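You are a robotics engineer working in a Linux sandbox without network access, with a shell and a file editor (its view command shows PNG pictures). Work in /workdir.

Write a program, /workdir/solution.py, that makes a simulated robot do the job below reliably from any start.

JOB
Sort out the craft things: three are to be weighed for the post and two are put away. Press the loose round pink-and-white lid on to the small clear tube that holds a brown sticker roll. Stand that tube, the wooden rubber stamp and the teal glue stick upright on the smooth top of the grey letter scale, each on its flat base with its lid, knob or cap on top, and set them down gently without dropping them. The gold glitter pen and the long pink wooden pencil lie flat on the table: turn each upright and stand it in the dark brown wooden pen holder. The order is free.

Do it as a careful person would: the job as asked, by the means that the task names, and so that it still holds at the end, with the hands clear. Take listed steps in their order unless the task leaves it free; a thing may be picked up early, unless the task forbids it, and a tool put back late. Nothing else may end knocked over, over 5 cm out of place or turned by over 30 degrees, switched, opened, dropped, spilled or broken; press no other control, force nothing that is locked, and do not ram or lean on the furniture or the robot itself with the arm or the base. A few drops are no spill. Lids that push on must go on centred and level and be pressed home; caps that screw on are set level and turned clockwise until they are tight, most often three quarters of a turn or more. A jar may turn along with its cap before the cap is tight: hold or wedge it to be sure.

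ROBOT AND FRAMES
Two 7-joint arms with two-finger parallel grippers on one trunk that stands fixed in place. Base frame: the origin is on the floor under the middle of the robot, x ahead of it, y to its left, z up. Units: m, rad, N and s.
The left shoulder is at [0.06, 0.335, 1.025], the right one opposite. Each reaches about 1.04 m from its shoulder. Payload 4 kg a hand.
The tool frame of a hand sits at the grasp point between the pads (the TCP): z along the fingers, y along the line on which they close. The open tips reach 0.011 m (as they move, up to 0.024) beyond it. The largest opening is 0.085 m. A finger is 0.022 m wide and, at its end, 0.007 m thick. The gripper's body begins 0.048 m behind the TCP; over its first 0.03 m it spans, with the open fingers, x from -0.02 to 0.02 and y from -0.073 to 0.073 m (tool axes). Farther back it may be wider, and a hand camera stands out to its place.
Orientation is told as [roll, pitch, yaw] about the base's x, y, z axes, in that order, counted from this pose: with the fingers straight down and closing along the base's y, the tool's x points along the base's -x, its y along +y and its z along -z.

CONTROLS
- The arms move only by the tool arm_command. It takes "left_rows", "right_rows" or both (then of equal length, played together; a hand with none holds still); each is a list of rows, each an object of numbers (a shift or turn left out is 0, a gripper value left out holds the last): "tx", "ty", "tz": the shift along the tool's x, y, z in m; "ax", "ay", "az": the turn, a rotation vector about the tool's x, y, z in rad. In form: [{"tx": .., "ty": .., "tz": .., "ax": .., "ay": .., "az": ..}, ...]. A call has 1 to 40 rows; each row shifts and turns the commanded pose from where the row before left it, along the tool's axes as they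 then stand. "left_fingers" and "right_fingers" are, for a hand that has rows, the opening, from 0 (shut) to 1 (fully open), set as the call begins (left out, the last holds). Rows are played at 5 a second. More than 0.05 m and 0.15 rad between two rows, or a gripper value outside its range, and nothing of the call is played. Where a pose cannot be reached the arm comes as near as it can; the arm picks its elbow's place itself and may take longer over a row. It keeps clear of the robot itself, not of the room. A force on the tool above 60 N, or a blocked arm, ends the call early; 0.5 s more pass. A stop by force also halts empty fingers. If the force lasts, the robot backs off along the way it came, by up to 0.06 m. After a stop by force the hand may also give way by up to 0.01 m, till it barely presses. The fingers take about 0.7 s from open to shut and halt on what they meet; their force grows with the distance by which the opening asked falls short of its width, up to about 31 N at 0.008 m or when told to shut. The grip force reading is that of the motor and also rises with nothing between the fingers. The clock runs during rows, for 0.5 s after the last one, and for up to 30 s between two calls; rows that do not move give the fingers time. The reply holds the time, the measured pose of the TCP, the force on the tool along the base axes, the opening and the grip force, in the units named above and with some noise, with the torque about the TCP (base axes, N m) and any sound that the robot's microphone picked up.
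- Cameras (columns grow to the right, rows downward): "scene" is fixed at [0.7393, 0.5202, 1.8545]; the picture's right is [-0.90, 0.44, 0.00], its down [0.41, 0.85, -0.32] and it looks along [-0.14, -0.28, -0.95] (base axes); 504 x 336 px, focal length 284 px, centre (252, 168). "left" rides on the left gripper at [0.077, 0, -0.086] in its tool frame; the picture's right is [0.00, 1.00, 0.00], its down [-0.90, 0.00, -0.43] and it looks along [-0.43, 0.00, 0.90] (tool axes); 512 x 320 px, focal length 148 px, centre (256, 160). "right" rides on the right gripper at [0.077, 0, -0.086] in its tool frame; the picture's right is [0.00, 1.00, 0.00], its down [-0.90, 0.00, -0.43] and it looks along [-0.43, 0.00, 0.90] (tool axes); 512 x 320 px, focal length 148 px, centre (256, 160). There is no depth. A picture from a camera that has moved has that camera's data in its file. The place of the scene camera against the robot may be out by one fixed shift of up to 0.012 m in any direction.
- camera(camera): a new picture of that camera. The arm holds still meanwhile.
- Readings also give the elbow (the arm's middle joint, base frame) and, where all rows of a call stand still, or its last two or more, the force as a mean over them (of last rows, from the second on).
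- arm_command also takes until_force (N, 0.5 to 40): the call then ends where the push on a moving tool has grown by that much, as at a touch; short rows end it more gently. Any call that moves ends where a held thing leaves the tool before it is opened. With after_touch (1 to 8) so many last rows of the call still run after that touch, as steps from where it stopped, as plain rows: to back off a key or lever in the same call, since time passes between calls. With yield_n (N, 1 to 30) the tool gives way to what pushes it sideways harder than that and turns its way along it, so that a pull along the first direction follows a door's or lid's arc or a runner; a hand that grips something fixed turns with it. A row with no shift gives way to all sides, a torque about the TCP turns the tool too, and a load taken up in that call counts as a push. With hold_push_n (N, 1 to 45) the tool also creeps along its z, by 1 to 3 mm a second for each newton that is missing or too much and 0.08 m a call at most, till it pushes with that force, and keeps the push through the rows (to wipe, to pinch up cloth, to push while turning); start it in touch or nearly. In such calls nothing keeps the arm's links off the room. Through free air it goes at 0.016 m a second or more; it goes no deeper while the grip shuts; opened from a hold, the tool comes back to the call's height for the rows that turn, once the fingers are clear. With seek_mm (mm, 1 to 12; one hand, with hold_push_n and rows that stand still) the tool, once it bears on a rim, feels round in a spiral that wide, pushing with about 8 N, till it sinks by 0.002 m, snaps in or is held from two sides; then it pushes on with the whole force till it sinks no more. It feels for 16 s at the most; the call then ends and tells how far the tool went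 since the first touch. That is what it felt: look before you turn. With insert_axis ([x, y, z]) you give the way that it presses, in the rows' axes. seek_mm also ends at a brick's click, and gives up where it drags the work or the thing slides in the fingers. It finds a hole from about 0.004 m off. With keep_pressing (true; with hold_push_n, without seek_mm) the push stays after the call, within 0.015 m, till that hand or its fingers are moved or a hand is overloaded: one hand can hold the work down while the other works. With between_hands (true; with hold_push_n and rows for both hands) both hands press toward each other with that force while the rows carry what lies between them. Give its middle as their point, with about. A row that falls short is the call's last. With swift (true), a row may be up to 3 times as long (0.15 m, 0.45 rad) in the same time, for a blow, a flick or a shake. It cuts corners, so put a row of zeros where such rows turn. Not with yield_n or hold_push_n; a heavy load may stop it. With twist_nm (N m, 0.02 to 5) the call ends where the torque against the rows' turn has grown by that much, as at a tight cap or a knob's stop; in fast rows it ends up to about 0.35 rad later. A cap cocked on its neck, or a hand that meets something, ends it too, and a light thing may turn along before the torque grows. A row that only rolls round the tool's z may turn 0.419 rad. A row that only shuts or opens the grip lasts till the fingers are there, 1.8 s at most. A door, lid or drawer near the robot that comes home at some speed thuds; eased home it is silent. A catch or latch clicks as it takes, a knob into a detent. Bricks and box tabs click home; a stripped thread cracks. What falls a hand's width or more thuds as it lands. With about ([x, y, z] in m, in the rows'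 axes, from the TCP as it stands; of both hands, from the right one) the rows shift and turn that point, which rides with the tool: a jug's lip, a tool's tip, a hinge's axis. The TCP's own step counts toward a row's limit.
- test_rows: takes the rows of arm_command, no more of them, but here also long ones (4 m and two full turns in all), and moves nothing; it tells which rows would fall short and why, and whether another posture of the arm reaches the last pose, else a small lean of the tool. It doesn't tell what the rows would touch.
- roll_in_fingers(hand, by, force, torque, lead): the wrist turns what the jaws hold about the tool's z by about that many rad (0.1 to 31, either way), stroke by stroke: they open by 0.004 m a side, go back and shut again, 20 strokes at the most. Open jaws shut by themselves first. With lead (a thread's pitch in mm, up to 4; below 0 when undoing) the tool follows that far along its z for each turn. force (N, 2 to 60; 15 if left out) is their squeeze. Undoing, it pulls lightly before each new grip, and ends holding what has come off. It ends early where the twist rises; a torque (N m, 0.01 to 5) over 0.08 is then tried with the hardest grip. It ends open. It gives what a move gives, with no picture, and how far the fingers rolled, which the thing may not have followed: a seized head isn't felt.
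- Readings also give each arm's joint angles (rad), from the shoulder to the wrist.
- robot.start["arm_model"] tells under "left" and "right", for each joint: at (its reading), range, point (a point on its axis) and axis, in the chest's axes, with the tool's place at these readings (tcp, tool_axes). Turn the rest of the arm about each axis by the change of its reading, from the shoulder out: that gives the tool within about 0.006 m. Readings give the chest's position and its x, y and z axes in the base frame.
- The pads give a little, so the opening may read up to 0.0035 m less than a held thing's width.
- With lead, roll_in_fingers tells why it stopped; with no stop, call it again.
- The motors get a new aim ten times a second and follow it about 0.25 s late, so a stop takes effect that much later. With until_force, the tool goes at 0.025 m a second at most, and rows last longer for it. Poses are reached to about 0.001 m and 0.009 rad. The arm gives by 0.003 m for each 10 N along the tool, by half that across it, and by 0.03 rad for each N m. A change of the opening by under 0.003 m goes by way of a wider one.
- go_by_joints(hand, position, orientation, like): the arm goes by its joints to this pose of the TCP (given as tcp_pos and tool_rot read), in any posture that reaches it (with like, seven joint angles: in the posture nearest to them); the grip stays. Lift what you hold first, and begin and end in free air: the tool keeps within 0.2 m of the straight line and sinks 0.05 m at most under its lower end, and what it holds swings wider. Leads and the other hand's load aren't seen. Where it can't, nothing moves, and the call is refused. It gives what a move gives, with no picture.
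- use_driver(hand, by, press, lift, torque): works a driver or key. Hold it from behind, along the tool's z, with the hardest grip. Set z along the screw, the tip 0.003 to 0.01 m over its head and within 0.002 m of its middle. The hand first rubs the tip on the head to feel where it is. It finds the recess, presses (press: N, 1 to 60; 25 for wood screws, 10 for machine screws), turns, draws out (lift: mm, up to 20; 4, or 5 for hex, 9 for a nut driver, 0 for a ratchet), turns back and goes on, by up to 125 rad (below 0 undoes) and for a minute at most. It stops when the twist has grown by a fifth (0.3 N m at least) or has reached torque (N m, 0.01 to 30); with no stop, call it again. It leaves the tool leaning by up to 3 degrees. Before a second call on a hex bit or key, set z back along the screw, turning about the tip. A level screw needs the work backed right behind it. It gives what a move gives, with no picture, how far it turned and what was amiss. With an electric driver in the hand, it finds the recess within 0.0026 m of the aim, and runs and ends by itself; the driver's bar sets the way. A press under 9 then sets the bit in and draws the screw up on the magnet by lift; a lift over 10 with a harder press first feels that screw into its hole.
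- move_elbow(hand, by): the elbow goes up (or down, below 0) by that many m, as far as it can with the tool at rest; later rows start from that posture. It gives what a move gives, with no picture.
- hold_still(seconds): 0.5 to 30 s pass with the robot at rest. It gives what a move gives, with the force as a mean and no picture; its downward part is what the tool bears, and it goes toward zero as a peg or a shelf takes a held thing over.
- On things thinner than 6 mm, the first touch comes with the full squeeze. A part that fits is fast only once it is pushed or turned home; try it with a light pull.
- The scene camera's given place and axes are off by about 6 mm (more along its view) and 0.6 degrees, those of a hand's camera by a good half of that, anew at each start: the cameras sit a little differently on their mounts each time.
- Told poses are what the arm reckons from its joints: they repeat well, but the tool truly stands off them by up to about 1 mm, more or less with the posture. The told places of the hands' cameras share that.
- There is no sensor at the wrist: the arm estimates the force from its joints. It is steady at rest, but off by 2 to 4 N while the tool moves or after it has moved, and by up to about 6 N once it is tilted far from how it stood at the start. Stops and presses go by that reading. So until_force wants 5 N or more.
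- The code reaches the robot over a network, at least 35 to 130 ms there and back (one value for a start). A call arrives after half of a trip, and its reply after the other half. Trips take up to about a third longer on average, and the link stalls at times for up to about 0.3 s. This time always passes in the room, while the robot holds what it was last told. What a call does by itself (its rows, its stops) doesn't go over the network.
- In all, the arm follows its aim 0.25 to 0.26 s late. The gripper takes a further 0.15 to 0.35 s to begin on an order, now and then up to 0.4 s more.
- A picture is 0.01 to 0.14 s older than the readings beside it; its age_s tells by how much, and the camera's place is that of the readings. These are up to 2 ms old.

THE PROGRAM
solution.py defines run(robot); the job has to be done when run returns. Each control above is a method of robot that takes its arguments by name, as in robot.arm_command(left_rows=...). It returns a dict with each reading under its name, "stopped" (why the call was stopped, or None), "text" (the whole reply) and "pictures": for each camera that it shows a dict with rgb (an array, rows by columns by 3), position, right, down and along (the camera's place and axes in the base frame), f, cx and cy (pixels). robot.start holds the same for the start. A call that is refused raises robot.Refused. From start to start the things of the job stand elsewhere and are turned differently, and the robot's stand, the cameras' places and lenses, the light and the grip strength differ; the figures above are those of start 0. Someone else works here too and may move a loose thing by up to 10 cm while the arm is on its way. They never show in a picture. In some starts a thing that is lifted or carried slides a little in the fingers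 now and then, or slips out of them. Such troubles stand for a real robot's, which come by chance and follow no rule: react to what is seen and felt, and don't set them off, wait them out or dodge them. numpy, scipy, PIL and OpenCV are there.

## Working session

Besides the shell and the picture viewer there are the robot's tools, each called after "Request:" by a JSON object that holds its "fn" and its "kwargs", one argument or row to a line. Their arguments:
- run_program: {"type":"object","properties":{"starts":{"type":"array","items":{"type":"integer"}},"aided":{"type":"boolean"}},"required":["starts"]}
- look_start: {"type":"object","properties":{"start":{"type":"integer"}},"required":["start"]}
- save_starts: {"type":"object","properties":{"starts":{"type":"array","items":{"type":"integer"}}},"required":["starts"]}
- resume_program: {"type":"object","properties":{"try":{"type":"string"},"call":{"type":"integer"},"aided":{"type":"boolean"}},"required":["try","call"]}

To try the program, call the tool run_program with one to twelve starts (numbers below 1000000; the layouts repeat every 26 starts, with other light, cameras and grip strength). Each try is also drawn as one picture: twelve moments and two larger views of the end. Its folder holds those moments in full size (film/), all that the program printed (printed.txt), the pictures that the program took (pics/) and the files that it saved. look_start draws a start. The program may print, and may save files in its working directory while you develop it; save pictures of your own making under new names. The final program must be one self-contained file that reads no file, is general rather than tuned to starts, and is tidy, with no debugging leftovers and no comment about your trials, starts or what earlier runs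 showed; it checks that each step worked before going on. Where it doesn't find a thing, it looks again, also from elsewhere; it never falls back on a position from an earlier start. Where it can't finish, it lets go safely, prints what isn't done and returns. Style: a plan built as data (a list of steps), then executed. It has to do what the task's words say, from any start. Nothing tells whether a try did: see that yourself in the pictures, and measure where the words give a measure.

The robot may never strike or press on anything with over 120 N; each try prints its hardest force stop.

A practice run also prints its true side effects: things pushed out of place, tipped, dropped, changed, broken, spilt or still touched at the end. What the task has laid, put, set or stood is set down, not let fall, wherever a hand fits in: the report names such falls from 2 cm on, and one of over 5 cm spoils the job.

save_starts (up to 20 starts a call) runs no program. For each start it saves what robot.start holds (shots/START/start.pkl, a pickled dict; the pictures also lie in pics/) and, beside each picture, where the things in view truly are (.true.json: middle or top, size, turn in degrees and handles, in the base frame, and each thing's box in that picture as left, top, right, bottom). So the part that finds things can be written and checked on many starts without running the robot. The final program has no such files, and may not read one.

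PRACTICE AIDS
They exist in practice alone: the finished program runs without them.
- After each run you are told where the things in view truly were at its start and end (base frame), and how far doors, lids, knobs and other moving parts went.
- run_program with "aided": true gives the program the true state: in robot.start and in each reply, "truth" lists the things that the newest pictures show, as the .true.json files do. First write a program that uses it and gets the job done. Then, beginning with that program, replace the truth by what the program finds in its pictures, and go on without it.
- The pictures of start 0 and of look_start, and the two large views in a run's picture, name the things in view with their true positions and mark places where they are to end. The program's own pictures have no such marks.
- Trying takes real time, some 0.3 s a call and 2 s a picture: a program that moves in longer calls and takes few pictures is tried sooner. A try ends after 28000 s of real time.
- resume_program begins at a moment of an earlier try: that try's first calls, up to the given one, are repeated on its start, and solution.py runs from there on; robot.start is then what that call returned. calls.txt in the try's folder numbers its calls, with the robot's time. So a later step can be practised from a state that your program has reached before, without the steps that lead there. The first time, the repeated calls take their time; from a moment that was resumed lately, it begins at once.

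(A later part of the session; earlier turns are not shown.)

```bash
cd /workdir; sed -n 1,420p solution.py
```

```text
"""Sorts out the craft things: two go into the pen holder, three on to the letter scale."""

from collections import namedtuple
from contextlib import suppress
from dataclasses import dataclass, replace
from itertools import product

import cv2
import numpy as np
from scipy.spatial.transform import Rotation

# ---------------------------------------------------------------- geometry

UP = np.array([0.0, 0.0, 1.0])
TOLD_ZERO = np.diag([-1.0, 1.0, -1.0])      # the tool's axes at roll = pitch = yaw = 0
CAMERA_AHEAD = np.diag([1.0, -1.0, -1.0])   # fingers down, camera on the far side
CAMERA_AT = np.array([0.077, 0.0, -0.086])
CAMERA_LEAN = 0.445                         # at this lean a hand camera looks straight down
FULL_GAP = 0.085
PLAIN_JOINTS = [-0.55, 0.15, 0.0, 1.75, 0.0, 1.2, 0.0]      # elbow up, forearm and wrist not rolled


class Setback(Exception):
    """A step did not work out; it may be tried anew."""


class Lost(Setback):
    """A step lacks a thing that it needs."""


def turn(vector):
    return Rotation.from_rotvec(vector).as_matrix()


def bearing(angle):
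    return np.array([np.cos(angle), np.sin(angle), 0.0])


def heading_of(vector):
    return float(np.arctan2(vector[1], vector[0]))


def wrap(angle):
    return (angle + np.pi) % (2 * np.pi) - np.pi


def square_to(yaw, heading):
    """The heading nearest to the given one that is along or across the yaw."""
    return heading + wrap(4 * (yaw - heading)) / 4


def at_height(point, z):
    return np.array([point[0], point[1], z])


def attitude(heading, lean=0.0, roll=0.0):
    """Tool axes: camera toward the heading, fingers leaning that way, then rolled about it."""
    return turn(heading * UP) @ turn([roll, 0, 0]) @ turn([0, -lean, 0]) @ CAMERA_AHEAD


def swing_and_yaw(axes):
    """Splits tool axes into a swing away from straight down and a yaw about the vertical."""
    normal = np.cross(-UP, axes[:, 2])
    size = np.linalg.norm(normal)
    swing = normal / max(size, 1e-9) * np.arctan2(size, -axes[2, 2])
    return swing, heading_of(turn(-swing) @ axes[:, 0])


def tip_reach(gap):
    """How far the finger tips stand beyond the TCP at this opening."""
    return 0.011 + 0.93 * (np.sqrt(0.0572 ** 2 - (gap / 2 - 0.0049) ** 2) - 0.0431)


def tip_depth(axes, gap):
    """How far the lowest corner of the finger tips lies under the TCP."""
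    return -axes[2, 2] * tip_reach(gap) + 0.011 * abs(axes[2, 0]) + (gap / 2 + 0.007) * abs(axes[2, 1])


def hand_balls(gap):
    """The hand and wrist as balls (x, y, z, radius) in the tool frame."""
    tip, half = tip_reach(gap), gap / 2
    balls = []
    for side in (-1, 1):
        for x in (-0.007, 0.007):
            balls += [(x, side * (half + 0.004), tip - back, 0.004) for back in (0.004, 0.012, 0.02)]
        balls += [(0, side * (half + 0.006), tip - 0.034, 0.012),
                  (0, side * (half + 0.014), tip - 0.052, 0.016),
                  (0, side * (half / 2 + 0.032), -0.058, 0.02),
                  (0, side * 0.046, -0.08, 0.021),
                  (0.08, side * 0.012, -0.098, 0.027)]
    balls += [(0, 0, -0.068, 0.02)]
    balls += [(0, 0, z, 0.047) for z in (-0.11, -0.15, -0.19, -0.23, -0.27, -0.31)]
    return np.array(balls)


def clearance(poses, balls, things):
    """The least distance between balls that ride on the tool and the given things."""
    points = np.concatenate([place + balls[:, :3] @ axes.T for place, axes in poses])
    radii = np.tile(balls[:, 3], len(poses))
    return min([1.0] + [float(np.min(thing.distance(points) - radii)) for thing in things])


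# ---------------------------------------------------------------- arms

class Arm:
    """One arm: its readings, its reach and its moves in the base frame."""

    def __init__(self, robot, side):
        self.robot, self.side, self.reading = robot, side, robot.start
        self.camera_shift = np.zeros(3)         # how far its camera sits off the told place, in its own axes
        self.heard = ""
        model = robot.start["arm_model"][side]
        points = np.array(model["point"]) + robot.start["chest position"]
        self.shoulder = points[1]
        self.stretch = np.linalg.norm(points[3] - points[1]) + np.linalg.norm(points[5] - points[3])
        self.hand_length = np.linalg.norm(np.subtract(model["tcp"], model["point"][5]))
        self.parking = np.array([0.36, np.copysign(0.52, self.shoulder[1]), 1.02])
        self.sense = np.dot(model["axis"][6], model["tool_axes"][2])     # of the last joint about the tool's z
        self.yaw = self.outward(self.place) - self.sense * self.joints[6]
        self.yaw += wrap(swing_and_yaw(self.axes)[1] - self.yaw)

    @property
    def place(self):
        return np.array(self.reading[self.side + "_tcp_pos"])

    @property
    def axes(self):
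        return Rotation.from_euler("xyz", self.reading[self.side + "_tool_rot"]).as_matrix() @ TOLD_ZERO

    @property
    def pose(self):
        return self.place, self.axes

    @property
    def gap(self):
        return self.reading[self.side + "_finger_gap"]

    @property
    def joints(self):
        return self.reading[self.side + "_joint angles"]

    @property
    def contorted(self):
        """Whether the wrist has flipped or rolled so far that it may run into the ends of its joints."""
        return abs(self.joints[4]) > 1.4 or self.joints[5] < -0.4 or abs(self.joints[6]) > 3.03

    def look(self):
        return View(self.robot.camera(camera=self.side)["pictures"][self.side], self.camera_shift, self.gap)

    def outward(self, point):
        return heading_of(np.asarray(point)[:2] - self.shoulder[:2])

    def spare_reach(self, place, axes):
        """How far the wrist is from the ends of its range, in m."""
        span = np.linalg.norm(place - self.hand_length * axes[:, 2] - self.shoulder)
        return min(self.stretch - 0.015 - span, span - 0.27)

    def within_reach(self, place, axes):
        """The place, shifted toward or away from the shoulder if the arm needs that."""
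        arm = place - self.hand_length * axes[:, 2] - self.shoulder
        span = np.clip(np.linalg.norm(arm), 0.26, self.stretch - 0.01)
        level = np.sqrt(max(span ** 2 - arm[2] ** 2, 0.01))
        return place + (level - np.linalg.norm(arm[:2])) * bearing(heading_of(arm))

    def twist(self, place, axes):
        """How far the hand is turned from the middle of the wrist's range."""
        return wrap(swing_and_yaw(axes)[1] - self.outward(place))

    def path(self, goals, step=0.04, swivel=0.14):
        """Poses in short steps through the goals, turning the way that the wrist allows."""
        place, axes = self.pose
        swing, yaw = swing_and_yaw(axes)
        yaw = self.yaw + wrap(yaw - self.yaw)
        poses = []
        for to_place, to_axes in goals:
            to_swing, to_yaw = swing_and_yaw(to_axes)
            to_yaw = yaw + wrap(to_yaw - yaw)
            if abs(to_yaw - self.outward(to_place)) > np.pi + 0.25:
                to_yaw = self.outward(to_place) + self.twist(to_place, to_axes)
            angle = np.linalg.norm(to_swing - swing) + abs(to_yaw - yaw)
            count = int(max(np.linalg.norm(to_place - place) / step, angle / swivel)) + 1
            for share in np.arange(1, count + 1) / count:
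                axes = turn(swing + share * (to_swing - swing)) @ attitude(yaw + share * (to_yaw - yaw))
                poses.append((self.within_reach(place + share * (to_place - place), axes), axes))
            place, swing, yaw = to_place, to_swing, to_yaw
        return poses

    def play(self, rows, gap=None, **options):
        if gap is not None:
            options[self.side + "_fingers"] = float(np.clip(gap / FULL_GAP, 0, 1))
        self.reading = self.robot.arm_command(**{self.side + "_rows": rows}, **options)
        self.heard += " ".join(line for line in self.reading["text"].splitlines() if line.startswith("heard"))
        return self.reading["stopped"]

    def follow(self, poses, gap=None, **options):
        """Plays the poses as rows; tells why the arm stopped early, if it did."""
        for first in range(0, len(poses), 40):
            place, axes = self.pose
            rows, yaw = [], self.yaw
            for to_place, to_axes in poses[first:first + 40]:
                step = np.r_[axes.T @ (to_place - place), Rotation.from_matrix(axes.T @ to_axes).as_rotvec()]
                step[:3] *= min(1, 0.049 / max(np.linalg.norm(step[:3]), 1e-9))
                step[3:] *= min(1, 0.149 / max(np.linalg.norm(step[3:]), 1e-9))
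                rows.append(dict(zip(("tx", "ty", "tz", "ax", "ay", "az"), map(float, step))))
                place, axes = place + axes @ step[:3], axes @ turn(step[3:])
                yaw += wrap(swing_and_yaw(axes)[1] - yaw)
            stopped = self.play(rows, gap, **options)
            middle = (self.yaw + yaw) / 2 if stopped else yaw
            self.yaw = middle + wrap(swing_and_yaw(self.axes)[1] - middle)
            if stopped:
                return stopped
        return None

    def move(self, *goals, step=0.04, gap=None, within=0.003):
        """Goes through the goals, and takes out what error is left at the last."""
        stopped = self.follow(self.path(goals, step), gap)
        for _ in range(2):
            if not stopped and np.linalg.norm(self.place - goals[-1][0]) > within:
                stopped = self.follow(self.path(goals[-1:], step))
        off = Rotation.from_matrix(self.axes.T @ goals[-1][1]).magnitude()
        if stopped or np.linalg.norm(self.place - goals[-1][0]) > 0.006 or off > 0.04:
            raise Setback(f"the {self.side} arm fell short ({stopped})")

    def touch(self, place, axes, force=6.0, step=0.003):
        """Creeps toward the place; tells whether something was met on the way."""
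        return bool(self.follow(self.path([(place, axes)], step), until_force=force))

    def rise(self, height):
        """Goes straight up as far as it can, to this height at most."""
        self.follow(self.path([(at_height(self.place, height), self.axes)], 0.025))

    def straighten(self):
        """Takes the plain posture: levels the hand high up, lifts the elbow and goes by the joints to park."""
        if abs(self.joints[6]) > 2.9:
            self.play([{"az": float(-0.1 * np.sign(self.sense * self.joints[6]))}] * 2)
        self.rise(1.0)
        self.follow(self.path([(at_height(self.place, 1.14), attitude(self.outward(self.place), 1.3))]))
        heading = self.outward(self.parking)
        angles = Rotation.from_matrix(attitude(heading) @ TOLD_ZERO).as_euler("xyz")
        with suppress(self.robot.Refused):
            self.reading = self.robot.move_elbow(hand=self.side, by=0.3)
        with suppress(self.robot.Refused):
            self.reading = self.robot.go_by_joints(hand=self.side, position=self.parking.tolist(),
                                                   orientation=angles.tolist(), like=PLAIN_JOINTS)
            self.yaw = heading

    def grip(self, gap):
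        self.play([{}] * 5, gap)
        return self.gap


# ---------------------------------------------------------------- things

TABLE = 0.75
SCALE_TOP = TABLE + 0.018
HOLDER_RIM, HOLDER_FLOOR = TABLE + 0.079, TABLE + 0.003
TUBE_HEIGHT = 0.052
PAN_AHEAD = 0.018                           # of the scale's middle, away from the display
RODS = {"glitter pen": (0.147, 0.0107), "pencil": (0.194, 0.007)}      # length, thickness

LOOSE = ("pencil", "glitter pen", "lid", "tube", "stamp", "glue stick")

# How upright things are gripped: their width, the height of the grip over their foot,
# how far ahead of the TCP they are held, and leans of the hand, the best first.
GRIPS = {
    "lid": (0.034, 0.0035, 0.016, (0.1, 0.2, 0.3, 0.45)),
    "closed tube": (0.033, 0.022, 0.012, (0.62, 0.75, 0.45)),       # aslant, so that the lid is not squeezed
    "stamp": (0.03, 0.06, 0.006, (0.45, 0.3, 0.65)),
    "glue stick": (0.024, 0.066, 0.006, (0.45, 0.3, 0.65)),
}

# Room that a thing takes, as blocks: middle (x, y), half sizes (x, y), rounding, height.
BLOCKS = {
    "table": [(0, 0, 2, 2, 0, 0)],
    "scale": [(0, 0, 0.1, 0.075, 0.01, 0.018)],
    "holder": [(0, 0, 0.019, 0.039, 0, 0.079)],
    "tube": [(0, 0, 0, 0, 0.017, 0.052)],
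    "closed tube": [(0, 0, 0, 0, 0.017, 0.059)],
    "lid": [(0, 0, 0, 0, 0.017, 0.007)],
    "stamp": [(0, 0, 0.031, 0.015, 0, 0.022), (0, 0, 0, 0, 0.015, 0.078)],
    "glue stick": [(0, 0, 0, 0, 0.0125, 0.097)],
    "glitter pen": [(0, 0, 0.068, 0, 0.006, 0.012)],
    "pencil": [(0, 0, 0.094, 0, 0.004, 0.008)],
}


@dataclass
class Thing:
    """Where a thing is: the middle of its foot, and the heading of its own x axis."""
    name: str
    place: np.ndarray
    yaw: float = 0.0
    blocks: list = None

    def point(self, x, y, z=0.0):
        return self.place + turn(self.yaw * UP) @ [x, y, z]

    def distance(self, points):
        local = (points - self.place) @ turn(self.yaw * UP)
        least = np.full(len(points), np.inf)
        for x, y, half_x, half_y, rounding, height in self.blocks or BLOCKS[self.name]:
            aside = np.linalg.norm(np.maximum(np.abs(local[:, :2] - [x, y]) - [half_x, half_y], 0), axis=1)
            least = np.minimum(least, np.hypot(np.maximum(aside - rounding, 0), np.maximum(local[:, 2] - height, 0)))
        return least

    def balls(self):
        """Balls (x, y, z, radius) in the base frame that fill the thing."""
        balls = []
        for x, y, half_x, half_y, rounding, height in self.blocks or BLOCKS[self.name]:
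            radius = half_y + rounding
            length = max(half_x - half_y, 0)
            for along in np.linspace(-length, length, int(length / 0.008) + 1):
                for z in np.linspace(min(radius, height / 2), max(height - radius, height / 2), int(height / 0.02) + 1):
                    balls.append([*self.point(x + along, y, z), radius])
        return np.array(balls)


# ---------------------------------------------------------------- pictures

# Mixes of the red, green and blue channels.
BRIGHT, RED, WARM, COPPER = (1 / 3, 1 / 3, 1 / 3), (1.0, 0.0, 0.0), (1.0, 0.0, -1.0), (0.7, -1.0, 0.3)
TEAL, WOOD, BROWN = (-1.0, 0.6, 0.4), (1.4, 0.0, -0.6), (2.0, -0.7, -0.7)
MOUNT = np.array([[0.0, 1.0, 0.0], [-np.cos(CAMERA_LEAN), 0.0, -np.sin(CAMERA_LEAN)],
                  [-np.sin(CAMERA_LEAN), 0.0, np.cos(CAMERA_LEAN)]])    # a hand camera's axes on the tool


def grid(xs, ys, z):
    x, y = np.meshgrid(xs, ys, indexing="ij")
    return np.c_[x.ravel(), y.ravel(), np.full(x.size, z)]


def mean_seen(values, least=0.5):
    """The mean over the last axis of what is in view; zero where too little is."""
    seen = np.isfinite(values)
    return np.where(seen, values, 0).sum(-1) / np.maximum(seen.sum(-1), 1) * (seen.mean(-1) >= least)


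def between(value, low, high, soft):
    """One within the bounds, falling to zero at this distance outside them."""
    return np.clip(1 + np.minimum(value - low, high - value) / soft, 0, 1)


class View:
    """A picture that is read at points of the room. Colours are logarithms, the table's being zero."""

    def __init__(self, picture, shift=(0, 0, 0), gap=None):
        self.axes = np.array([picture[key] for key in ("right", "down", "along")], float)
        self.origin = np.array(picture["position"]) + np.array(shift) @ self.axes
        self.focal, self.centre = picture["f"], np.array([picture["cx"], picture["cy"]]) - 0.5
        lens = np.array([[self.focal, 0, self.centre[0]], [0, self.focal, self.centre[1]], [0, 0, 1]])
        self.projection = lens @ self.axes @ np.c_[np.eye(3), -self.origin]
        self.colour = np.log(np.asarray(picture["rgb"], np.float32) + 10)
        if gap is not None:
            self.hide_hand(gap, np.array(shift))
        spots = self.read(grid(np.arange(0.56, 0.79, 0.008), np.arange(-0.55, 0.7, 0.008), TABLE))
        spots = spots[np.isfinite(spots[:, 0])]
        if len(spots) > 20:
            darker = spots[np.argsort(spots.sum(1))][len(spots) // 6:len(spots) * 3 // 5]
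            self.colour -= np.median(darker - darker.mean(1, keepdims=True), axis=0) + darker.mean()

    def hide_hand(self, gap, shift):
        tip, half = tip_reach(gap), gap / 2
        parts = [[(x, y, z) for x in (-0.03, 0.032) for y in (-0.04, 0.04) for z in (-0.062, -0.08)]]
        for side in (-1, 1):
            parts.append([(x, side * (half + y), tip - back) for x in (-0.012, 0.012)
                          for y, back in ((-0.001, -0.001), (0.009, -0.001), (-0.001, 0.04), (0.018, 0.04))])
            parts.append([(x, side * y, z) for x in (-0.02, 0.02) for y, z in (
                (half + 0.003, tip - 0.036), (half + 0.034, tip - 0.04), (0.066, -0.07), (0.006, -0.076))])
        mask = np.zeros(self.colour.shape[:2], np.uint8)
        for part in parts:
            local = (np.array(part) - CAMERA_AT) @ MOUNT.T - shift
            corners = self.centre + self.focal * local[:, :2] / np.maximum(local[:, 2:], 0.01)
            cv2.fillConvexPoly(mask, cv2.convexHull(np.round(corners).astype(np.int32)), 1)
        self.colour[cv2.dilate(mask, np.ones((3, 3))) > 0] = np.nan

    def pixel_size(self, point):
        return abs((point - self.origin) @ self.axes[2]) / self.focal

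    def read(self, points, mix=None):
        """The colour at the points, or a mix of its channels; NaN where they are out of view."""
        count = points.size // 3
        padded = np.zeros((count // 1024 + 1, 1024, 3), np.float32)
        padded.reshape(-1, 3)[:count] = points.reshape(-1, 3)
        pixels = cv2.perspectiveTransform(padded, self.projection)
        values = cv2.remap(self.colour, pixels, None, cv2.INTER_LINEAR, borderValue=(np.nan,) * 3)
        values = values.reshape(-1, 3)[:count]
        return values.reshape(points.shape) if mix is None else (values @ np.float32(mix)).reshape(points.shape[:-1])

    def edges(self, points, normals, mix, reach):
        """How far along each normal the mix falls most steeply, and how steeply."""
        steps = np.linspace(-reach, reach, 25)
        width = 0.7 * self.pixel_size(points.mean(0))
        line = points[:, None] + steps[:, None] * normals[:, None]
        inner, outer = (np.exp(self.read(line + way * width * normals[:, None], mix)) for way in (-1, 1))
        fall = np.nan_to_num(inner - outer)
        strength = fall.max(1)
        near = np.abs(steps - steps[fall.argmax(1)][:, None]) <= 2 * width
        weight = np.maximum(fall - 0.5 * strength[:, None], 0) * near + 1e-9
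        return weight @ steps / weight.sum(1), strength * np.isfinite(inner - outer).all(1)


# ---------------------------------------------------------------- what things look like

def circle(radius, z, count=16, sign=1):
    """An outline: rows of a point and its outward normal."""
    normals = np.array([bearing(angle) for angle in np.arange(count) * 2 * np.pi / count])
    return np.c_[radius * normals + z * UP, sign * normals]


def disc(radius, z):
    return np.r_[circle(0.4 * radius, z, 4), circle(radius, z, 10)][:, :3]


def sides(half_x, half_y, z, counts, corner=0.0):
    """The outline of a rectangle, with so many points on its sides along x and along y."""
    rows = []
    for way in (-1, 1):
        rows += [(x, way * half_y, z, 0, way, 0) for x in np.linspace(corner - half_x, half_x - corner, counts[0])]
        rows += [(way * half_x, y, z, way, 0, 0) for y in np.linspace(corner - half_y, half_y - corner, counts[1])]
    return np.array(rows)
```

```bash
cd /workdir; sed -n 420,720p solution.py
```

```text
    return np.array(rows)


@dataclass
class Look:
    """A thing as seen from above: an outline within which a mix of colours is higher, and its tint."""
    outline: np.ndarray
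    mix: tuple
    contrast: float
    inside: float           # how far within the outline its colour is read
    patch: np.ndarray       # points at which the tint is read
    tint: tuple             # bounds on brightness, red over green, green over blue
    yaws: tuple = (0.0,)
    room: float = 0.04      # at this distance there is mostly bare table


def half_turn(count):
    return tuple(np.arange(count) * np.pi / count)


LOOKS = {
    "scale": Look(sides(0.11, 0.085, 0.018, (13, 11), 0.025), BRIGHT, 0.4, 0.008,
                  grid(np.linspace(-0.05, 0.09, 4), np.linspace(-0.06, 0.06, 4), 0.018),
                  ((0.4, 3), (-0.12, 0.08), (-0.1, 0.1)), tuple(np.linspace(-0.8, 0.8, 21)), 0.15),
    "holder": Look(sides(0.019, 0.039, 0.079, (6, 12), 0.004), BROWN, 0.2, 0.0015,
                   sides(0.0175, 0.0375, 0.079, (3, 7), 0.004)[:, :3],
                   ((-0.15, 0.5), (0.13, 0.45), (0.06, 0.3)), tuple(np.linspace(-0.8, 0.8, 13)), 0.07),
    "tube": Look(np.r_[circle(0.0138, 0.05, 20), circle(0.0082, 0.05, 8, -1)], BRIGHT, 0.35, 0.0028,
                 disc(0.011, 0.05), ((0.6, 3), (-0.1, 0.06), (-0.1, 0.08))),
    "lid": Look(circle(0.0158, 0.007, 24), RED, 0.6, 0.003,
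                disc(0.011, 0.007), ((0.4, 3), (0.12, 0.4), (0.05, 0.26))),
    "closed tube": Look(circle(0.0158, 0.059, 24), RED, 0.4, 0.003,
                        disc(0.011, 0.059), ((0.2, 3), (0.12, 0.4), (0.05, 0.26))),
    "stamp": Look(sides(0.031, 0.015, 0.02, (8, 4), 0.003), WOOD, 0.5, 0.004,
                  np.r_[disc(0.008, 0.064), grid((-0.025, -0.02, 0.02, 0.025), (-0.008, 0.008), 0.02)],
                  ((0.3, 3), (0.1, 0.4), (0.22, 0.6)), half_turn(18), 0.055),
    "glue stick": Look(circle(0.012, 0.088), TEAL, 0.3, 0.004,
                       disc(0.006, 0.09), ((-0.3, 3), (-1.5, -0.25), (-0.2, 0.2))),
    "glitter pen": Look(sides(0.055, 0.005, 0.006, (14, 0)), RED, 0.4, 0.004,
                        grid(np.linspace(-0.05, 0.05, 14), [0], 0.008),
                        ((0.3, 3), (0.0, 0.33), (0.1, 0.5)), half_turn(60)),
    "pencil": Look(sides(0.088, 0.0036, 0.004, (20, 0)), RED, 0.4, 0.0036,
                   grid(np.linspace(-0.07, 0.07, 14), [0], 0.006),
                   ((0.4, 3), (-0.15, 0.6), (-0.05, 0.3)), half_turn(90)),
}


def placed(places, yaw, points):
    """Points of a thing, for each of several places of it."""
    return places[:, None] + points @ turn(yaw * UP).T


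def tint_of(view, look, places, yaw):
    red, green, blue = mean_seen(np.moveaxis(view.read(placed(places, yaw, look.patch)), -1, 0), 0.4)
    return (red + green + blue) / 3, red - green, green - blue


def tint_match(view, look, places, yaw):
    return np.prod([between(value, *bounds, soft) for value, bounds, soft
                    in zip(tint_of(view, look, places, yaw), look.tint, (0.4, 0.1, 0.12))], axis=0)


def outline_match(view, look, places, yaw):
    """The share of the outline that shows at each of the places."""
    points, normals = look.outline[:, :3], look.outline[:, 3:]
    outside = max(0.003, 1.5 * view.pixel_size(places.mean(0)))
    step = (view.read(placed(places, yaw, points - look.inside * normals), look.mix)
            - view.read(placed(places, yaw, points + outside * normals), look.mix))
    return mean_seen(np.clip(step / look.contrast, -0.5, 1) + 0.02 * step, 0.4)


def is_table(colours):
    red, green, blue = np.moveaxis(colours, -1, 0)
    return (green < 0.6) & (np.abs(red - green) < 0.12) & (np.abs(green - blue) < 0.12)


def on_bare_table(view, look, places):
    around = view.read(placed(places, 0, circle(look.room, 0, 20)[:, :3]))
    return mean_seen(np.where(np.isfinite(around[..., 0]), is_table(around), np.nan), 0.25) > 0.25


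def rough_matches(view, look, places, yaws, count=4):
    """The best separate matches among the places, as (place, yaw)."""
    scores, turned = np.zeros(len(places)), np.zeros(len(places))
    for yaw in yaws:
        match = tint_match(view, look, places, yaw)
        rows = np.flatnonzero(match > 0.3)
        if len(rows):
            match = outline_match(view, look, places[rows], yaw) * (0.5 + 0.5 * match[rows])
            better = match > scores[rows]
            scores[rows[better]], turned[rows[better]] = match[better], yaw
    for _ in range(count):
        best = scores.argmax()
        if scores[best] > 0.25:
            yield places[best], turned[best]
        scores = scores * (np.linalg.norm(places - places[best], axis=1) > look.room)


def snap_to_edges(view, look, place, yaw):
    """Shifts and turns an outline till it lies on the edges in the picture."""
    pixel = view.pixel_size(place + look.outline[0, 2] * UP)
    for reach in (max(look.inside, 0.003, 1.5 * pixel), 1.5 * pixel, 1.2 * pixel):
        points, normals = (look.outline[:, k:k + 3] @ turn(yaw * UP).T for k in (0, 3))
        offsets, strength = view.edges(place + points, normals, look.mix, reach + 0.001)
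        trust = np.minimum(strength / (np.percentile(strength, 60) + 1e-6), 1).clip(0)
        effect = np.c_[normals[:, :2], np.cross(points, normals)[:, 2] / look.room, np.ones(len(points))]
        change = np.zeros(4)
        for _ in range(5):
            weight = trust / (1 + ((offsets - effect @ change) / (0.6 * pixel)) ** 2)
            change = np.linalg.solve(effect.T * weight @ effect + 0.02 * np.eye(4), effect.T * weight @ offsets)
        place, yaw = place + [*change[:2], 0], yaw + change[2] / look.room
    return place, yaw


def ridge(view, points, across):
    """How plainly a rod stands out at the points from what lies to both sides: 0 to 1, NaN if unclear."""
    middle = np.mean([view.read(points + share * across) for share in (-0.15, 0, 0.15)], axis=0)
    beside = view.read(np.stack([points - across, points + across]))
    step, bare = middle - beside, is_table(beside)
    shows = np.where(bare, np.maximum(step @ WARM / 0.25, step @ BRIGHT / 0.5), np.linalg.norm(step, axis=-1) / 0.5)
    shows = np.clip(shows.min(0), 0, 1)
    return np.where(bare.all(0) | (shows > 0.6), shows, np.nan)


def fit_rod(view, name, place, yaw):
    """Finds the ends of a rod along its line; gives how well its length fits, its place and yaw."""
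    length, width = RODS[name]
    steps = np.arange(-0.2, 0.2, 0.001)
    line, across = place + width / 2 * UP + steps[:, None] * bearing(yaw), bearing(yaw + np.pi / 2)
    shows = ridge(view, line, (width / 2 + max(0.003, 1.5 * view.pixel_size(place))) * across)
    middles = steps[np.abs(steps) < 0.06]
    spans = {rod: np.abs(steps - middles[:, None]) < RODS[rod][0] / 2 for rod in RODS}
    gain = spans[name] @ np.nan_to_num(shows - 0.35) - np.abs(middles)
    middle = middles[gain > gain.max() - 0.3].mean()
    support = {rod: np.max(spans[rod] @ (np.nan_to_num(shows) - 0.8)) for rod in RODS}

    def stretch(values, start, end):
        return np.array([mean_seen(values[(start < way * (steps - middle)) & (way * (steps - middle) < end)], 0.2)
                         for way in (-1, 1)])

    covered = mean_seen(shows[np.abs(steps - middle) < length / 2], 0.3)
    overrun = stretch(shows, length / 2 + 0.004, length / 2 + 0.02).min()
    place = place + middle * bearing(yaw)
    if name == "glitter pen":       # its x axis points away from the copper clip
        lines = line + 0.002 * UP + np.linspace(-0.004, 0.004, 7)[:, None, None] * across
        copper = view.read(lines, COPPER).mean(0)
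        clip = stretch(copper, 0.026, 0.036) - stretch(copper, 0.01, 0.02)
        yaw += np.pi * (clip[1] > clip[0])
    likelier = max(RODS, key=support.get) == name
    return covered ** 2 * min(1.5 - overrun, 1) * (1 if likelier else 0.55), place, yaw


def matches(view, name, near, radius, yaws=None):
    """Places of a thing within the radius, on the level of near, as (score, thing), the best first."""
    look = LOOKS[name]
    pitch = np.clip(view.pixel_size(near), 0.002, 0.003) * (2 if name == "scale" else 1)
    steps = np.arange(-radius, radius + pitch / 2, pitch)
    places = near + grid(steps, steps, 0)
    places = places[(np.linalg.norm(places - near, axis=1) <= radius) & (0.4 < places[:, 0]) & (places[:, 0] < 0.98)]
    if radius > 0.03 and len(places):
        if name != "holder":
            places = places[view.read(places + look.patch[0, 2] * UP, look.mix) > 0.1]
        places = places[on_bare_table(view, look, places)] if len(places) else places
    found = []
    for place, yaw in rough_matches(view, look, places, yaws or look.yaws) if len(places) else ():
        place, yaw = snap_to_edges(view, look, place, yaw)
        fit = 1.0
        if name in RODS:
            fit, place, yaw = fit_rod(view, name, place, yaw)
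            place, yaw = snap_to_edges(view, look, place, yaw)
        if name == "holder":        # its mouth is darker than its rim
            mouth = min(brightness_in(view, Thing(name, place, yaw), half) for half in (1, -1))
            rim = min(tint_of(view, look, place[None], yaw)[0][0], 0.12)
            fit = np.clip(0.25 + 1.3 * (rim - mouth), 0.25, 1)
        score = fit * outline_match(view, look, place[None], yaw) * tint_match(view, look, place[None], yaw)
        found.append((float(score[0]), Thing(name, place, yaw)))
    return sorted(found, key=lambda item: -item[0])


def best_match(view, name, near, radius, least, yaws=None, others=()):
    """The thing where it matches best, if it matches well enough where no other thing stands."""
    for score, thing in matches(view, name, near, radius, yaws):
        if score > least and all(other.distance(thing.place[None])[0] > 0.002 for other in others):
            return thing
    return None


def top_shows(view, thing):
    """Whether the colour of an upright thing's top shows where it should."""
    steps = np.arange(-0.008, 0.009, 0.002)
    return tint_match(view, LOOKS[thing.name], thing.place + grid(steps, steps, 0), thing.yaw).max() > 0.7


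def brightness_in(view, holder, half):
    """How bright the mouth of the holder is in the half with this sign of y."""
    points = grid(np.linspace(-0.012, 0.012, 12), half * np.linspace(0.005, 0.032, 14), HOLDER_RIM - TABLE)
    return mean_seen(view.read(placed(holder.place[None], holder.yaw, points)[0], BRIGHT))


def area_over_wall(view, holder, half):
    """How much sticks out of a half of the holder over its far wall, in square metres."""
    points = grid(np.arange(0.023, 0.05, 0.001), half * np.arange(0.012, 0.065, 0.001), HOLDER_RIM - TABLE)
    colours = view.read(placed(holder.place[None], holder.yaw, points)[0])
    return 1e-6 * np.sum(np.isfinite(colours[:, 0]) & ~is_table(colours))


# ---------------------------------------------------------------- the job

SAFE_HEIGHT = 0.90          # a TCP this high passes over all that stands on the table or the scale
LIFT = 0.034                # upright things are carried this far over the table
DESK = np.array([0.68, 0.05, TABLE])        # the middle of what the arms reach of the table
LOW_VIEW, VIEW, HIGH_VIEW = 0.94, 1.01, 1.09   # heights of a hand's camera
TRIES = 4

Grasp = namedtuple("Grasp", "arm name pose gap")


class Job:
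    """What is known of the things, and the skills that the plan is made of."""

    def __init__(self, robot):
        self.robot = robot
        self.arms = {side: Arm(robot, side) for side in ("left", "right")}
        self.things = {}
        self.load = None        # balls in the tool frame that fill what is being carried
        self.grasp = None       # how and where it was picked up
        self.half = None        # the half of the holder that was free
        self.filled = {}        # for each stowed rod, how much stuck out of the holder before it
        self.weighed = set()
        self.toured = False

    # ------------------------------------------------------------ getting about

    def others(self, *names):
        return [thing for name, thing in self.things.items() if name not in names]

    def body(self, gap):
        return hand_balls(gap) if self.load is None else np.vstack([hand_balls(gap), self.load])

    def take_arm(self, side):
        """The arm of this side, with the other one out of its way."""
        self.park(self.arms["left" if side == "right" else "right"])
        return self.arms[side]

    def arm_for(self, point):
        return self.take_arm("left" if point[1] > 0.05 else "right")

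    def park(self, arm):
        if np.linalg.norm((arm.place - arm.parking)[:2]) > 0.02:
            self.travel(arm, (arm.parking, attitude(arm.outward(arm.parking))))

    def travel(self, arm, goal, *skip, floor=SAFE_HEIGHT, gap=None, step=0.04, via=()):
        """Goes to the goal by the lowest way that keeps clear of the things."""
        body, things = self.body(max(arm.gap, gap or 0)), self.others(*skip) + [Thing("table", DESK)]
        wanted = min(0.015, clearance([arm.pose], body, things), clearance([goal], body, things)) - 0.002
        routes = []
        for height in np.arange(floor, 1.12, 0.02):
            stops = [(at_height(place, max(place[2], height)), axes) for place, axes in (arm.pose, *via, goal)]
            route = stops[int(arm.place[2] > height - 0.003):] + [goal] * int(goal[0][2] < height)
            routes.append((clearance(arm.path(route, 0.015, 0.1), body, things), route))
            if routes[-1][0] >= wanted:
                break
        arm.move(*max(routes, key=lambda item: item[0])[1], step=step, gap=gap)

    def best_pose(self, arm, choices, body, *skip, rise=0.03):
        """Of (cost, place, axes) choices, the cheapest pose that is in reach and has room."""
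        things, rated = self.others(*skip), []
        for cost, place, axes in choices:
            if min(arm.spare_reach(place, axes), arm.spare_reach(place + rise * UP, axes)) >= 0:
                room = clearance([(place + z * UP, axes) for z in (0, 0.015, 0.035, 0.07)], body, things)
                if room > -0.002:
                    rated.append((cost + 150 * max(0.012 - room, 0) + 20 * (room < 0.003), place, axes))
        if not rated:
            raise Setback(f"the {arm.side} arm has no room or reach for it")
        return min(rated, key=lambda item: item[0])[1:]

    # ------------------------------------------------------------ looking

    def overview(self):
        for arm in self.arms.values():
            self.park(arm)
        return View(self.robot.camera(camera="scene")["pictures"]["scene"])

    def look_down(self, arm, point, heading, lowest=VIEW):
        """A view from straight over the point, from as low as there is room."""
        choices = []
        for height, offset in product(np.arange(lowest, 1.2, 0.02), (0, -0.4, 0.4)):
            axes = attitude(heading + offset, CAMERA_LEAN)
            place = arm.within_reach(at_height(point, height) - axes @ CAMERA_AT, axes)
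            place -= 0.006 * bearing(arm.outward(place))
            choices.append((10 * height + abs(offset), place, axes))
        self.travel(arm, self.best_pose(arm, choices, hand_balls(FULL_GAP), rise=0), gap=FULL_GAP)
        return arm.look()

    def leads(self, name, height):
        """Places and heights from which to look for a thing: where it was, where the scene camera has it, all over."""
        if name in self.things:
            yield self.things[name].place, height
            yield self.things[name].place, HIGH_VIEW
        for score, thing in matches(self.overview(), name, DESK, 0.8)[:3]:
            if score > 0.2:
```

```bash
cd /workdir; sed -n 720,1030p solution.py
```

```text
            if score > 0.2:
                yield thing.place, VIEW
        for y, x in product(np.arange(-0.55, 0.7, 0.18), (0.58, 0.76)):
            yield np.array([x, y, TABLE]), HIGH_VIEW

    def locate(self, name, side=None, lowest=VIEW):
        """Finds a thing with a hand's camera straight over it; gives the arm, the thing and the view."""
        others = self.others(name, *(("pens in holder", *self.filled) if name == "holder" else ()))
        yaw = self.things[name].yaw if name in self.things else 0.0
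        for least in (0.6, 0.45):
            for near, height in self.leads(name, lowest):
                for agreement in (0.03, 0.012):     # what is found afresh has to show at the same place twice
                    arm = self.take_arm(side) if side else self.arm_for(near)
                    view = self.look_down(arm, near, square_to(yaw, arm.outward(near)), height)
                    found = best_match(view, name, near, 0.14, least, others=others)
                    if found is None:
                        break
                    if np.linalg.norm(found.place - near) < agreement and height < HIGH_VIEW:
                        self.things[name] = found
                        return arm, found, view
                    near, yaw, height = found.place, found.yaw, VIEW
        self.things.pop(name, None)
        raise Lost(f"the {name} is nowhere to be seen")

    def locate_holder(self):
        """Finds the holder, and its free half by that being dark; gives it, and how much sticks out of that half."""
        _, holder, view = self.locate("holder")
        self.half = self.half or min((1, -1), key=lambda half: brightness_in(view, holder, half))
        room = (0.019, -0.018 * self.half, 0.014, 0.018, 0.004, 0.155)
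        self.things["pens in holder"] = replace(holder, blocks=[room])
        return holder, area_over_wall(view, holder, self.half)

    def calibrate(self, side):
        """Finds how a hand's camera sits on its mount, by viewing the scale from three sides."""
        arm, scale, _ = self.locate("scale", side)
        effects, places = [], []
        for swivel in (-1.3, 0.0, 1.3):
            view = self.look_down(arm, scale.place, arm.outward(scale.place) + swivel)
            found = best_match(view, "scale", scale.place, 0.025, 0.6)
            if found is None:
                raise Setback("the scale is out of sight")
            effects.append(np.c_[np.eye(2), -view.axes[:2, :2].T])
            places.append(found.place[:2])
        fit, misfit, *_ = np.linalg.lstsq(np.vstack(effects), np.concatenate(places), rcond=None)
        if misfit[0] > 0.004 ** 2:
            raise Setback("the views of the scale disagree")
        arm.camera_shift = arm.camera_shift + [*fit[2:], 0]

    def calibrated(self, side):
        return self.arms[side].camera_shift.any()

    def sketch(self):
        """Finds the things roughly in the scene camera's picture, so as to keep clear of them."""
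        view = self.overview()
        for name in LOOSE + ("scale", "holder"):
            found = best_match(view, name, DESK, 0.8, 0.3, others=self.others(name))
            if found is not None:
                self.things[name] = found

    def sketched(self):
        return bool(self.things)

    def survey(self):
        """Finds each thing exactly, going along the table."""
        self.locate_holder()
        for name in sorted(LOOSE, key=lambda name: self.things[name].place[1] if name in self.things else 1):
            with suppress(Lost):
                self.locate(name)
        self.toured = True

    def surveyed(self):
        return self.toured

    # ------------------------------------------------------------ picking up

    def upright_grips(self, arm, thing):
        width, height, ahead, leans = GRIPS[thing.name]
        for offset, lean in product(np.linspace(-1.5, 1.5, 11), leans):
            axes = attitude(arm.outward(thing.place) + offset, lean)
            place = thing.point(0, 0, height) - ahead * axes[:, 2]
            place[2] = max(place[2], thing.place[2] + tip_depth(axes, width) + 0.001)
            yield 0.5 * abs(offset) + 0.4 * leans.index(lean), place, axes

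    def rod_grips(self, arm, thing):
        """Grips near the end that is to be on top, with the camera toward it; for the pen that is best its button."""
        length, width = RODS[thing.name]
        insets = (0.036, 0.046) if thing.name == "glitter pen" else (0.027,)
        leans, rolls = np.linspace(-0.1, 0.4, 11), np.linspace(-0.5, 0.5, 21)
        for end, lean, roll, inset in product((0, np.pi), leans, rolls, insets):
            axes = attitude(thing.yaw + end, -lean, roll)
            point = thing.place + (length / 2 - inset) * bearing(thing.yaw + end) + width / 2 * UP
            height = thing.place[2] + tip_depth(axes, width) - 0.0005 - 0.012 * abs(roll)   # both tips brush the table
            place = point + axes[:, 2] * (height - point[2]) / axes[2, 2]
            cost = 0.3 * abs(arm.twist(place, axes)) + 20 * abs(lean) + 4 * abs(roll) + 25 * roll ** 2 + 20 * inset
            yield cost + 5 * (thing.name == "glitter pen" and end == 0), place, axes

    def pick(self, name):
        """Grips a thing, having checked from close by that it is still there; gives the arm and the thing."""
        width = RODS[name][1] if name in RODS else GRIPS[name][0]
        grips, leeway = (self.rod_grips, 0.0015) if name in RODS else (self.upright_grips, 0.004)
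        opening, rise = width + 0.022, 0.03 if name in RODS or name == "lid" else 0.06
        arm, thing, _ = self.locate(name, lowest=LOW_VIEW if name == "glitter pen" else VIEW)
        place, axes = self.best_pose(arm, grips(arm, thing), hand_balls(opening), name)
        self.travel(arm, (arm.within_reach(place + rise * UP, axes), axes), gap=opening)
        close = best_match(arm.look(), name, thing.place, 0.012, 0.12, [thing.yaw])
        if close is None or np.linalg.norm((close.place - thing.place) @ axes * [0.22, 1, 0]) > 0.007:
            raise Setback(f"the {name} is no longer under the hand")
        hover = 0.003 + 0.023 * abs(axes[2, 1])         # one finger of a rolled hand comes down sooner
        arm.move((place + rise / 2 * UP, axes), (place + hover * UP, axes), step=0.015, within=0.0015)
        arm.touch(place, axes, force=12, step=0.0015)
        gap = arm.grip(0)
        if abs(gap - width) > leeway:
            arm.grip(opening)
            for rod in RODS:
                if name in RODS and abs(gap - RODS[rod][1]) < leeway:       # the one rod was taken for the other
                    self.things[rod] = replace(self.things.pop(name), name=rod)
            raise Setback(f"the fingers did not close on the {name}")
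        balls = thing.balls()
        self.load = np.c_[(balls[:, :3] - arm.place) @ arm.axes, balls[:, 3]]
        self.grasp = Grasp(arm, name, arm.pose, arm.gap)
        return arm, thing

    def holding(self):
        """Whether what was picked up last is still between the fingers."""
        if self.load is not None and self.grasp.arm.gap < self.grasp.gap - 0.003:
            self.load = None
        return self.load is not None

    def check_grip(self):
        if not self.holding():
            raise Setback(f"the {self.grasp.name} slipped out of the fingers")

    def let_go(self, arm, by):
        arm.grip(arm.gap + by)
        self.load = None

    def recover(self):
        """Straightens the arms, sets down what is still held where it was taken from, and lifts the hands clear."""
        for arm in self.arms.values():
            if arm.contorted:
                arm.straighten()
        if self.holding():
            arm, name, (place, axes), _ = self.grasp
            self.travel(arm, (place + 0.025 * UP, axes), name, floor=place[2] + LIFT, step=0.025)
            arm.touch(place, axes, force=5)
            self.let_go(arm, 0.02)
        for arm in self.arms.values():
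            if arm.place[2] < SAFE_HEIGHT - 0.02:
                arm.rise(SAFE_HEIGHT)

    # ------------------------------------------------------------ skills

    def stow(self, name, slot):
        """Turns a pen or pencil upright and stands it in the holder, beside the pens that lean in it."""
        holder, area = self.locate_holder()
        arm, rod = self.pick(name)
        length, width = RODS[name]
        place, axes = arm.pose
        down = bearing(rod.yaw) * -np.sign(bearing(rod.yaw) @ axes[:, 0])
        tip = (rod.place + width / 2 * UP + length / 2 * down - place) @ axes * [1, 0, 1]
        pitch = np.arcsin(down @ axes[:, 2])
        arm.move((arm.within_reach(place + 0.03 * UP, axes), axes), step=0.01)
        self.check_grip()

        tilt = turn(turn(holder.yaw * UP) @ [-0.05 * self.half, 0.25, 0])       # much as it will lean on the far wall
        way = tilt @ -UP
        mouth = holder.point(0.009, slot * self.half, HOLDER_RIM - TABLE)
        foot = mouth + way * (HOLDER_FLOOR - HOLDER_RIM) / way[2]
        choices = []
        for offset in np.linspace(-0.9, 0.9, 13):   # coming in over the free half keeps the fingers off the other pens
            axes = tilt @ attitude(holder.yaw + offset, np.pi / 2 - pitch)
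            choices.append((abs(offset + 0.6 * self.half), foot - axes @ tip, axes))
        place, axes = self.best_pose(arm, choices, hand_balls(width + 0.012), name, rise=0.15)
        entry = holder.point(0, (0.007 + slot / 2) * self.half, HOLDER_RIM - TABLE)     # well away from the walls
        above = entry - 0.085 * way - axes @ tip
        ahead = bearing(heading_of(axes[:, 2]))
        turning = arm.place + np.clip(0.62 - arm.place[0], 0, 0.1) * bearing(0)
        via = [(at_height(turning, SAFE_HEIGHT), attitude(arm.outward(turning), -pitch)),
               (at_height(above - 0.04 * ahead, above[2]), attitude(arm.outward(above), 1.4 - pitch))]
        self.travel(arm, (above, axes), name, via=via, step=0.03)
        self.check_grip()
        arm.move((above + 0.065 * way, axes), step=0.015, within=0.001)
        arm.touch(place - 0.003 * way, axes, step=0.003)    # just short of the floor, so that a pen does not click
        self.check_grip()
        if (place - arm.place) @ way > 0.025:
            arm.move((above, axes), step=0.01)
            raise Setback(f"the {name} did not go into the holder")
        self.let_go(arm, 0.012)
        self.filled[name] = area if self.filled else 0.0
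        room = (length / 7, length / 4 * self.half, length / 9, length / 5, 0.005, length)
        self.things[name] = replace(holder, blocks=[room])
        aside = arm.place + 0.004 * self.half * np.cross(UP, ahead)     # so that it does not rest on a finger
        arm.move((aside, axes), (aside, axes), (aside - 0.06 * ahead + 0.012 * UP, axes), step=0.015)
        arm.straighten()

    def stowed(self, name, _):
        if name in self.filled and self.locate_holder()[1] < self.filled[name] + 8e-5:
            del self.filled[name], self.things[name]
        return name in self.filled

    def close_tube(self):
        """Presses the lid on to the tube till it snaps home."""
        _, tube, _ = self.locate("tube")
        arm, lid = self.pick("lid")
        place, axes = arm.pose
        held = (lid.place - place) @ axes * [1, 0, 1]
        arm.move((place + 0.02 * UP, axes), step=0.01)
        self.check_grip()
        seat = tube.point(0, 0, TUBE_HEIGHT) - axes @ held
        self.travel(arm, (seat + 0.02 * UP, axes), "lid", floor=seat[2] + 0.02, step=0.03)
        self.check_grip()
        arm.move((seat + 0.005 * UP, axes), step=0.01, within=0.0006)
        arm.heard = ""
        arm.touch(seat - 0.012 * UP, axes, force=18, step=0.001)
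        if "snap" not in arm.heard:
            arm.move((seat + 0.02 * UP, axes), step=0.01)
            raise Setback("the lid did not snap on")
        self.let_go(arm, 0.02)
        del self.things["lid"], self.things["tube"]
        self.things["closed tube"] = replace(tube, name="closed tube")
        arm.move((arm.place + 0.03 * UP, axes))

    def tube_closed(self):
        return "closed tube" in self.things

    def weigh(self, name, spot):
        """Stands an upright thing on the scale's pan."""
        if name == "closed tube" and not self.tube_closed():
            raise Lost("the tube has no lid on")
        _, scale, _ = self.locate("scale")
        arm, thing = self.pick(name)
        place, axes = arm.pose
        held = (thing.place - place) @ axes * [1, 0, 1]
        arm.move((place + LIFT * UP, axes), step=0.01)
        self.check_grip()
        foot = scale.point(PAN_AHEAD + spot[0], spot[1], SCALE_TOP - TABLE)
        choices = []
        for offset in np.linspace(-1.2, 1.2, 9):
            turned = turn((arm.outward(foot) + offset - swing_and_yaw(axes)[1]) * UP) @ axes
            choices.append((abs(offset), foot - turned @ held, turned))
        goal, turned = self.best_pose(arm, choices, self.body(arm.gap + 0.02), name, "scale")
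        self.travel(arm, (at_height(goal, place[2] + LIFT), turned), name, "scale", floor=place[2] + LIFT, step=0.025)
        self.check_grip()
        arm.touch(goal - 0.008 * UP, turned, force=5, step=0.0015)
        self.check_grip()
        self.let_go(arm, 0.02)
        self.things[name] = replace(thing, place=foot, yaw=thing.yaw + heading_of((turned @ axes.T)[:, 0]))
        self.weighed.add(name)
        arm.move((arm.place + 0.06 * UP, turned), step=0.015)

    def on_scale(self, name, _):
        if name in self.weighed:
            thing = self.things[name]
            arm = self.arm_for(thing.place)
            if not top_shows(self.look_down(arm, thing.place, arm.outward(thing.place)), thing):
                self.weighed.remove(name)
        return name in self.weighed

    # ------------------------------------------------------------ working through the plan

    def achieve(self, step):
        """Works at a step till its check holds; tells whether it does."""
        for tries_left in range(TRIES, -1, -1):
            try:
                self.recover()
                if step.check(self, *step.arguments):
                    return True
                if tries_left:
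                    step.skill(self, *step.arguments)
            except (Setback, self.robot.Refused) as setback:
                print(f"{step.words}: {setback}")
                if isinstance(setback, Lost):
                    break
        return False

    def withdraw(self):
        with suppress(Setback, self.robot.Refused):
            self.recover()
        for arm in self.arms.values():
            with suppress(Setback, self.robot.Refused):
                self.park(arm)


Step = namedtuple("Step", "words skill check arguments")

PREPARE = [
    Step("get an overview", Job.sketch, Job.sketched, ()),
    Step("calibrate the left camera", Job.calibrate, Job.calibrated, ("left",)),
    Step("calibrate the right camera", Job.calibrate, Job.calibrated, ("right",)),
    Step("find the things", Job.survey, Job.surveyed, ()),
]

# A spot is on the pan from its middle, a rod's slot is along the holder from its middle.
PLAN = [
    Step("press the lid on to the tube", Job.close_tube, Job.tube_closed, ()),
    Step("stand the tube on the scale", Job.weigh, Job.on_scale, ("closed tube", (0.0, -0.042))),
    Step("stand the glitter pen in the holder", Job.stow, Job.stowed, ("glitter pen", 0.027)),
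    Step("stand the pencil in the holder", Job.stow, Job.stowed, ("pencil", 0.014)),
    Step("stand the stamp on the scale", Job.weigh, Job.on_scale, ("stamp", (0.028, 0.022))),
    Step("stand the glue stick on the scale", Job.weigh, Job.on_scale, ("glue stick", (-0.038, 0.03))),
]


def run(robot):
    job = Job(robot)
    for step in PREPARE:
        job.achieve(step)
    for _ in range(2):          # the second pass checks that everything still holds
        undone = [step.words for step in PLAN if not job.achieve(step)]
    job.withdraw()
    print("Not done: " + "; ".join(undone) if undone else "The job is done.")
```

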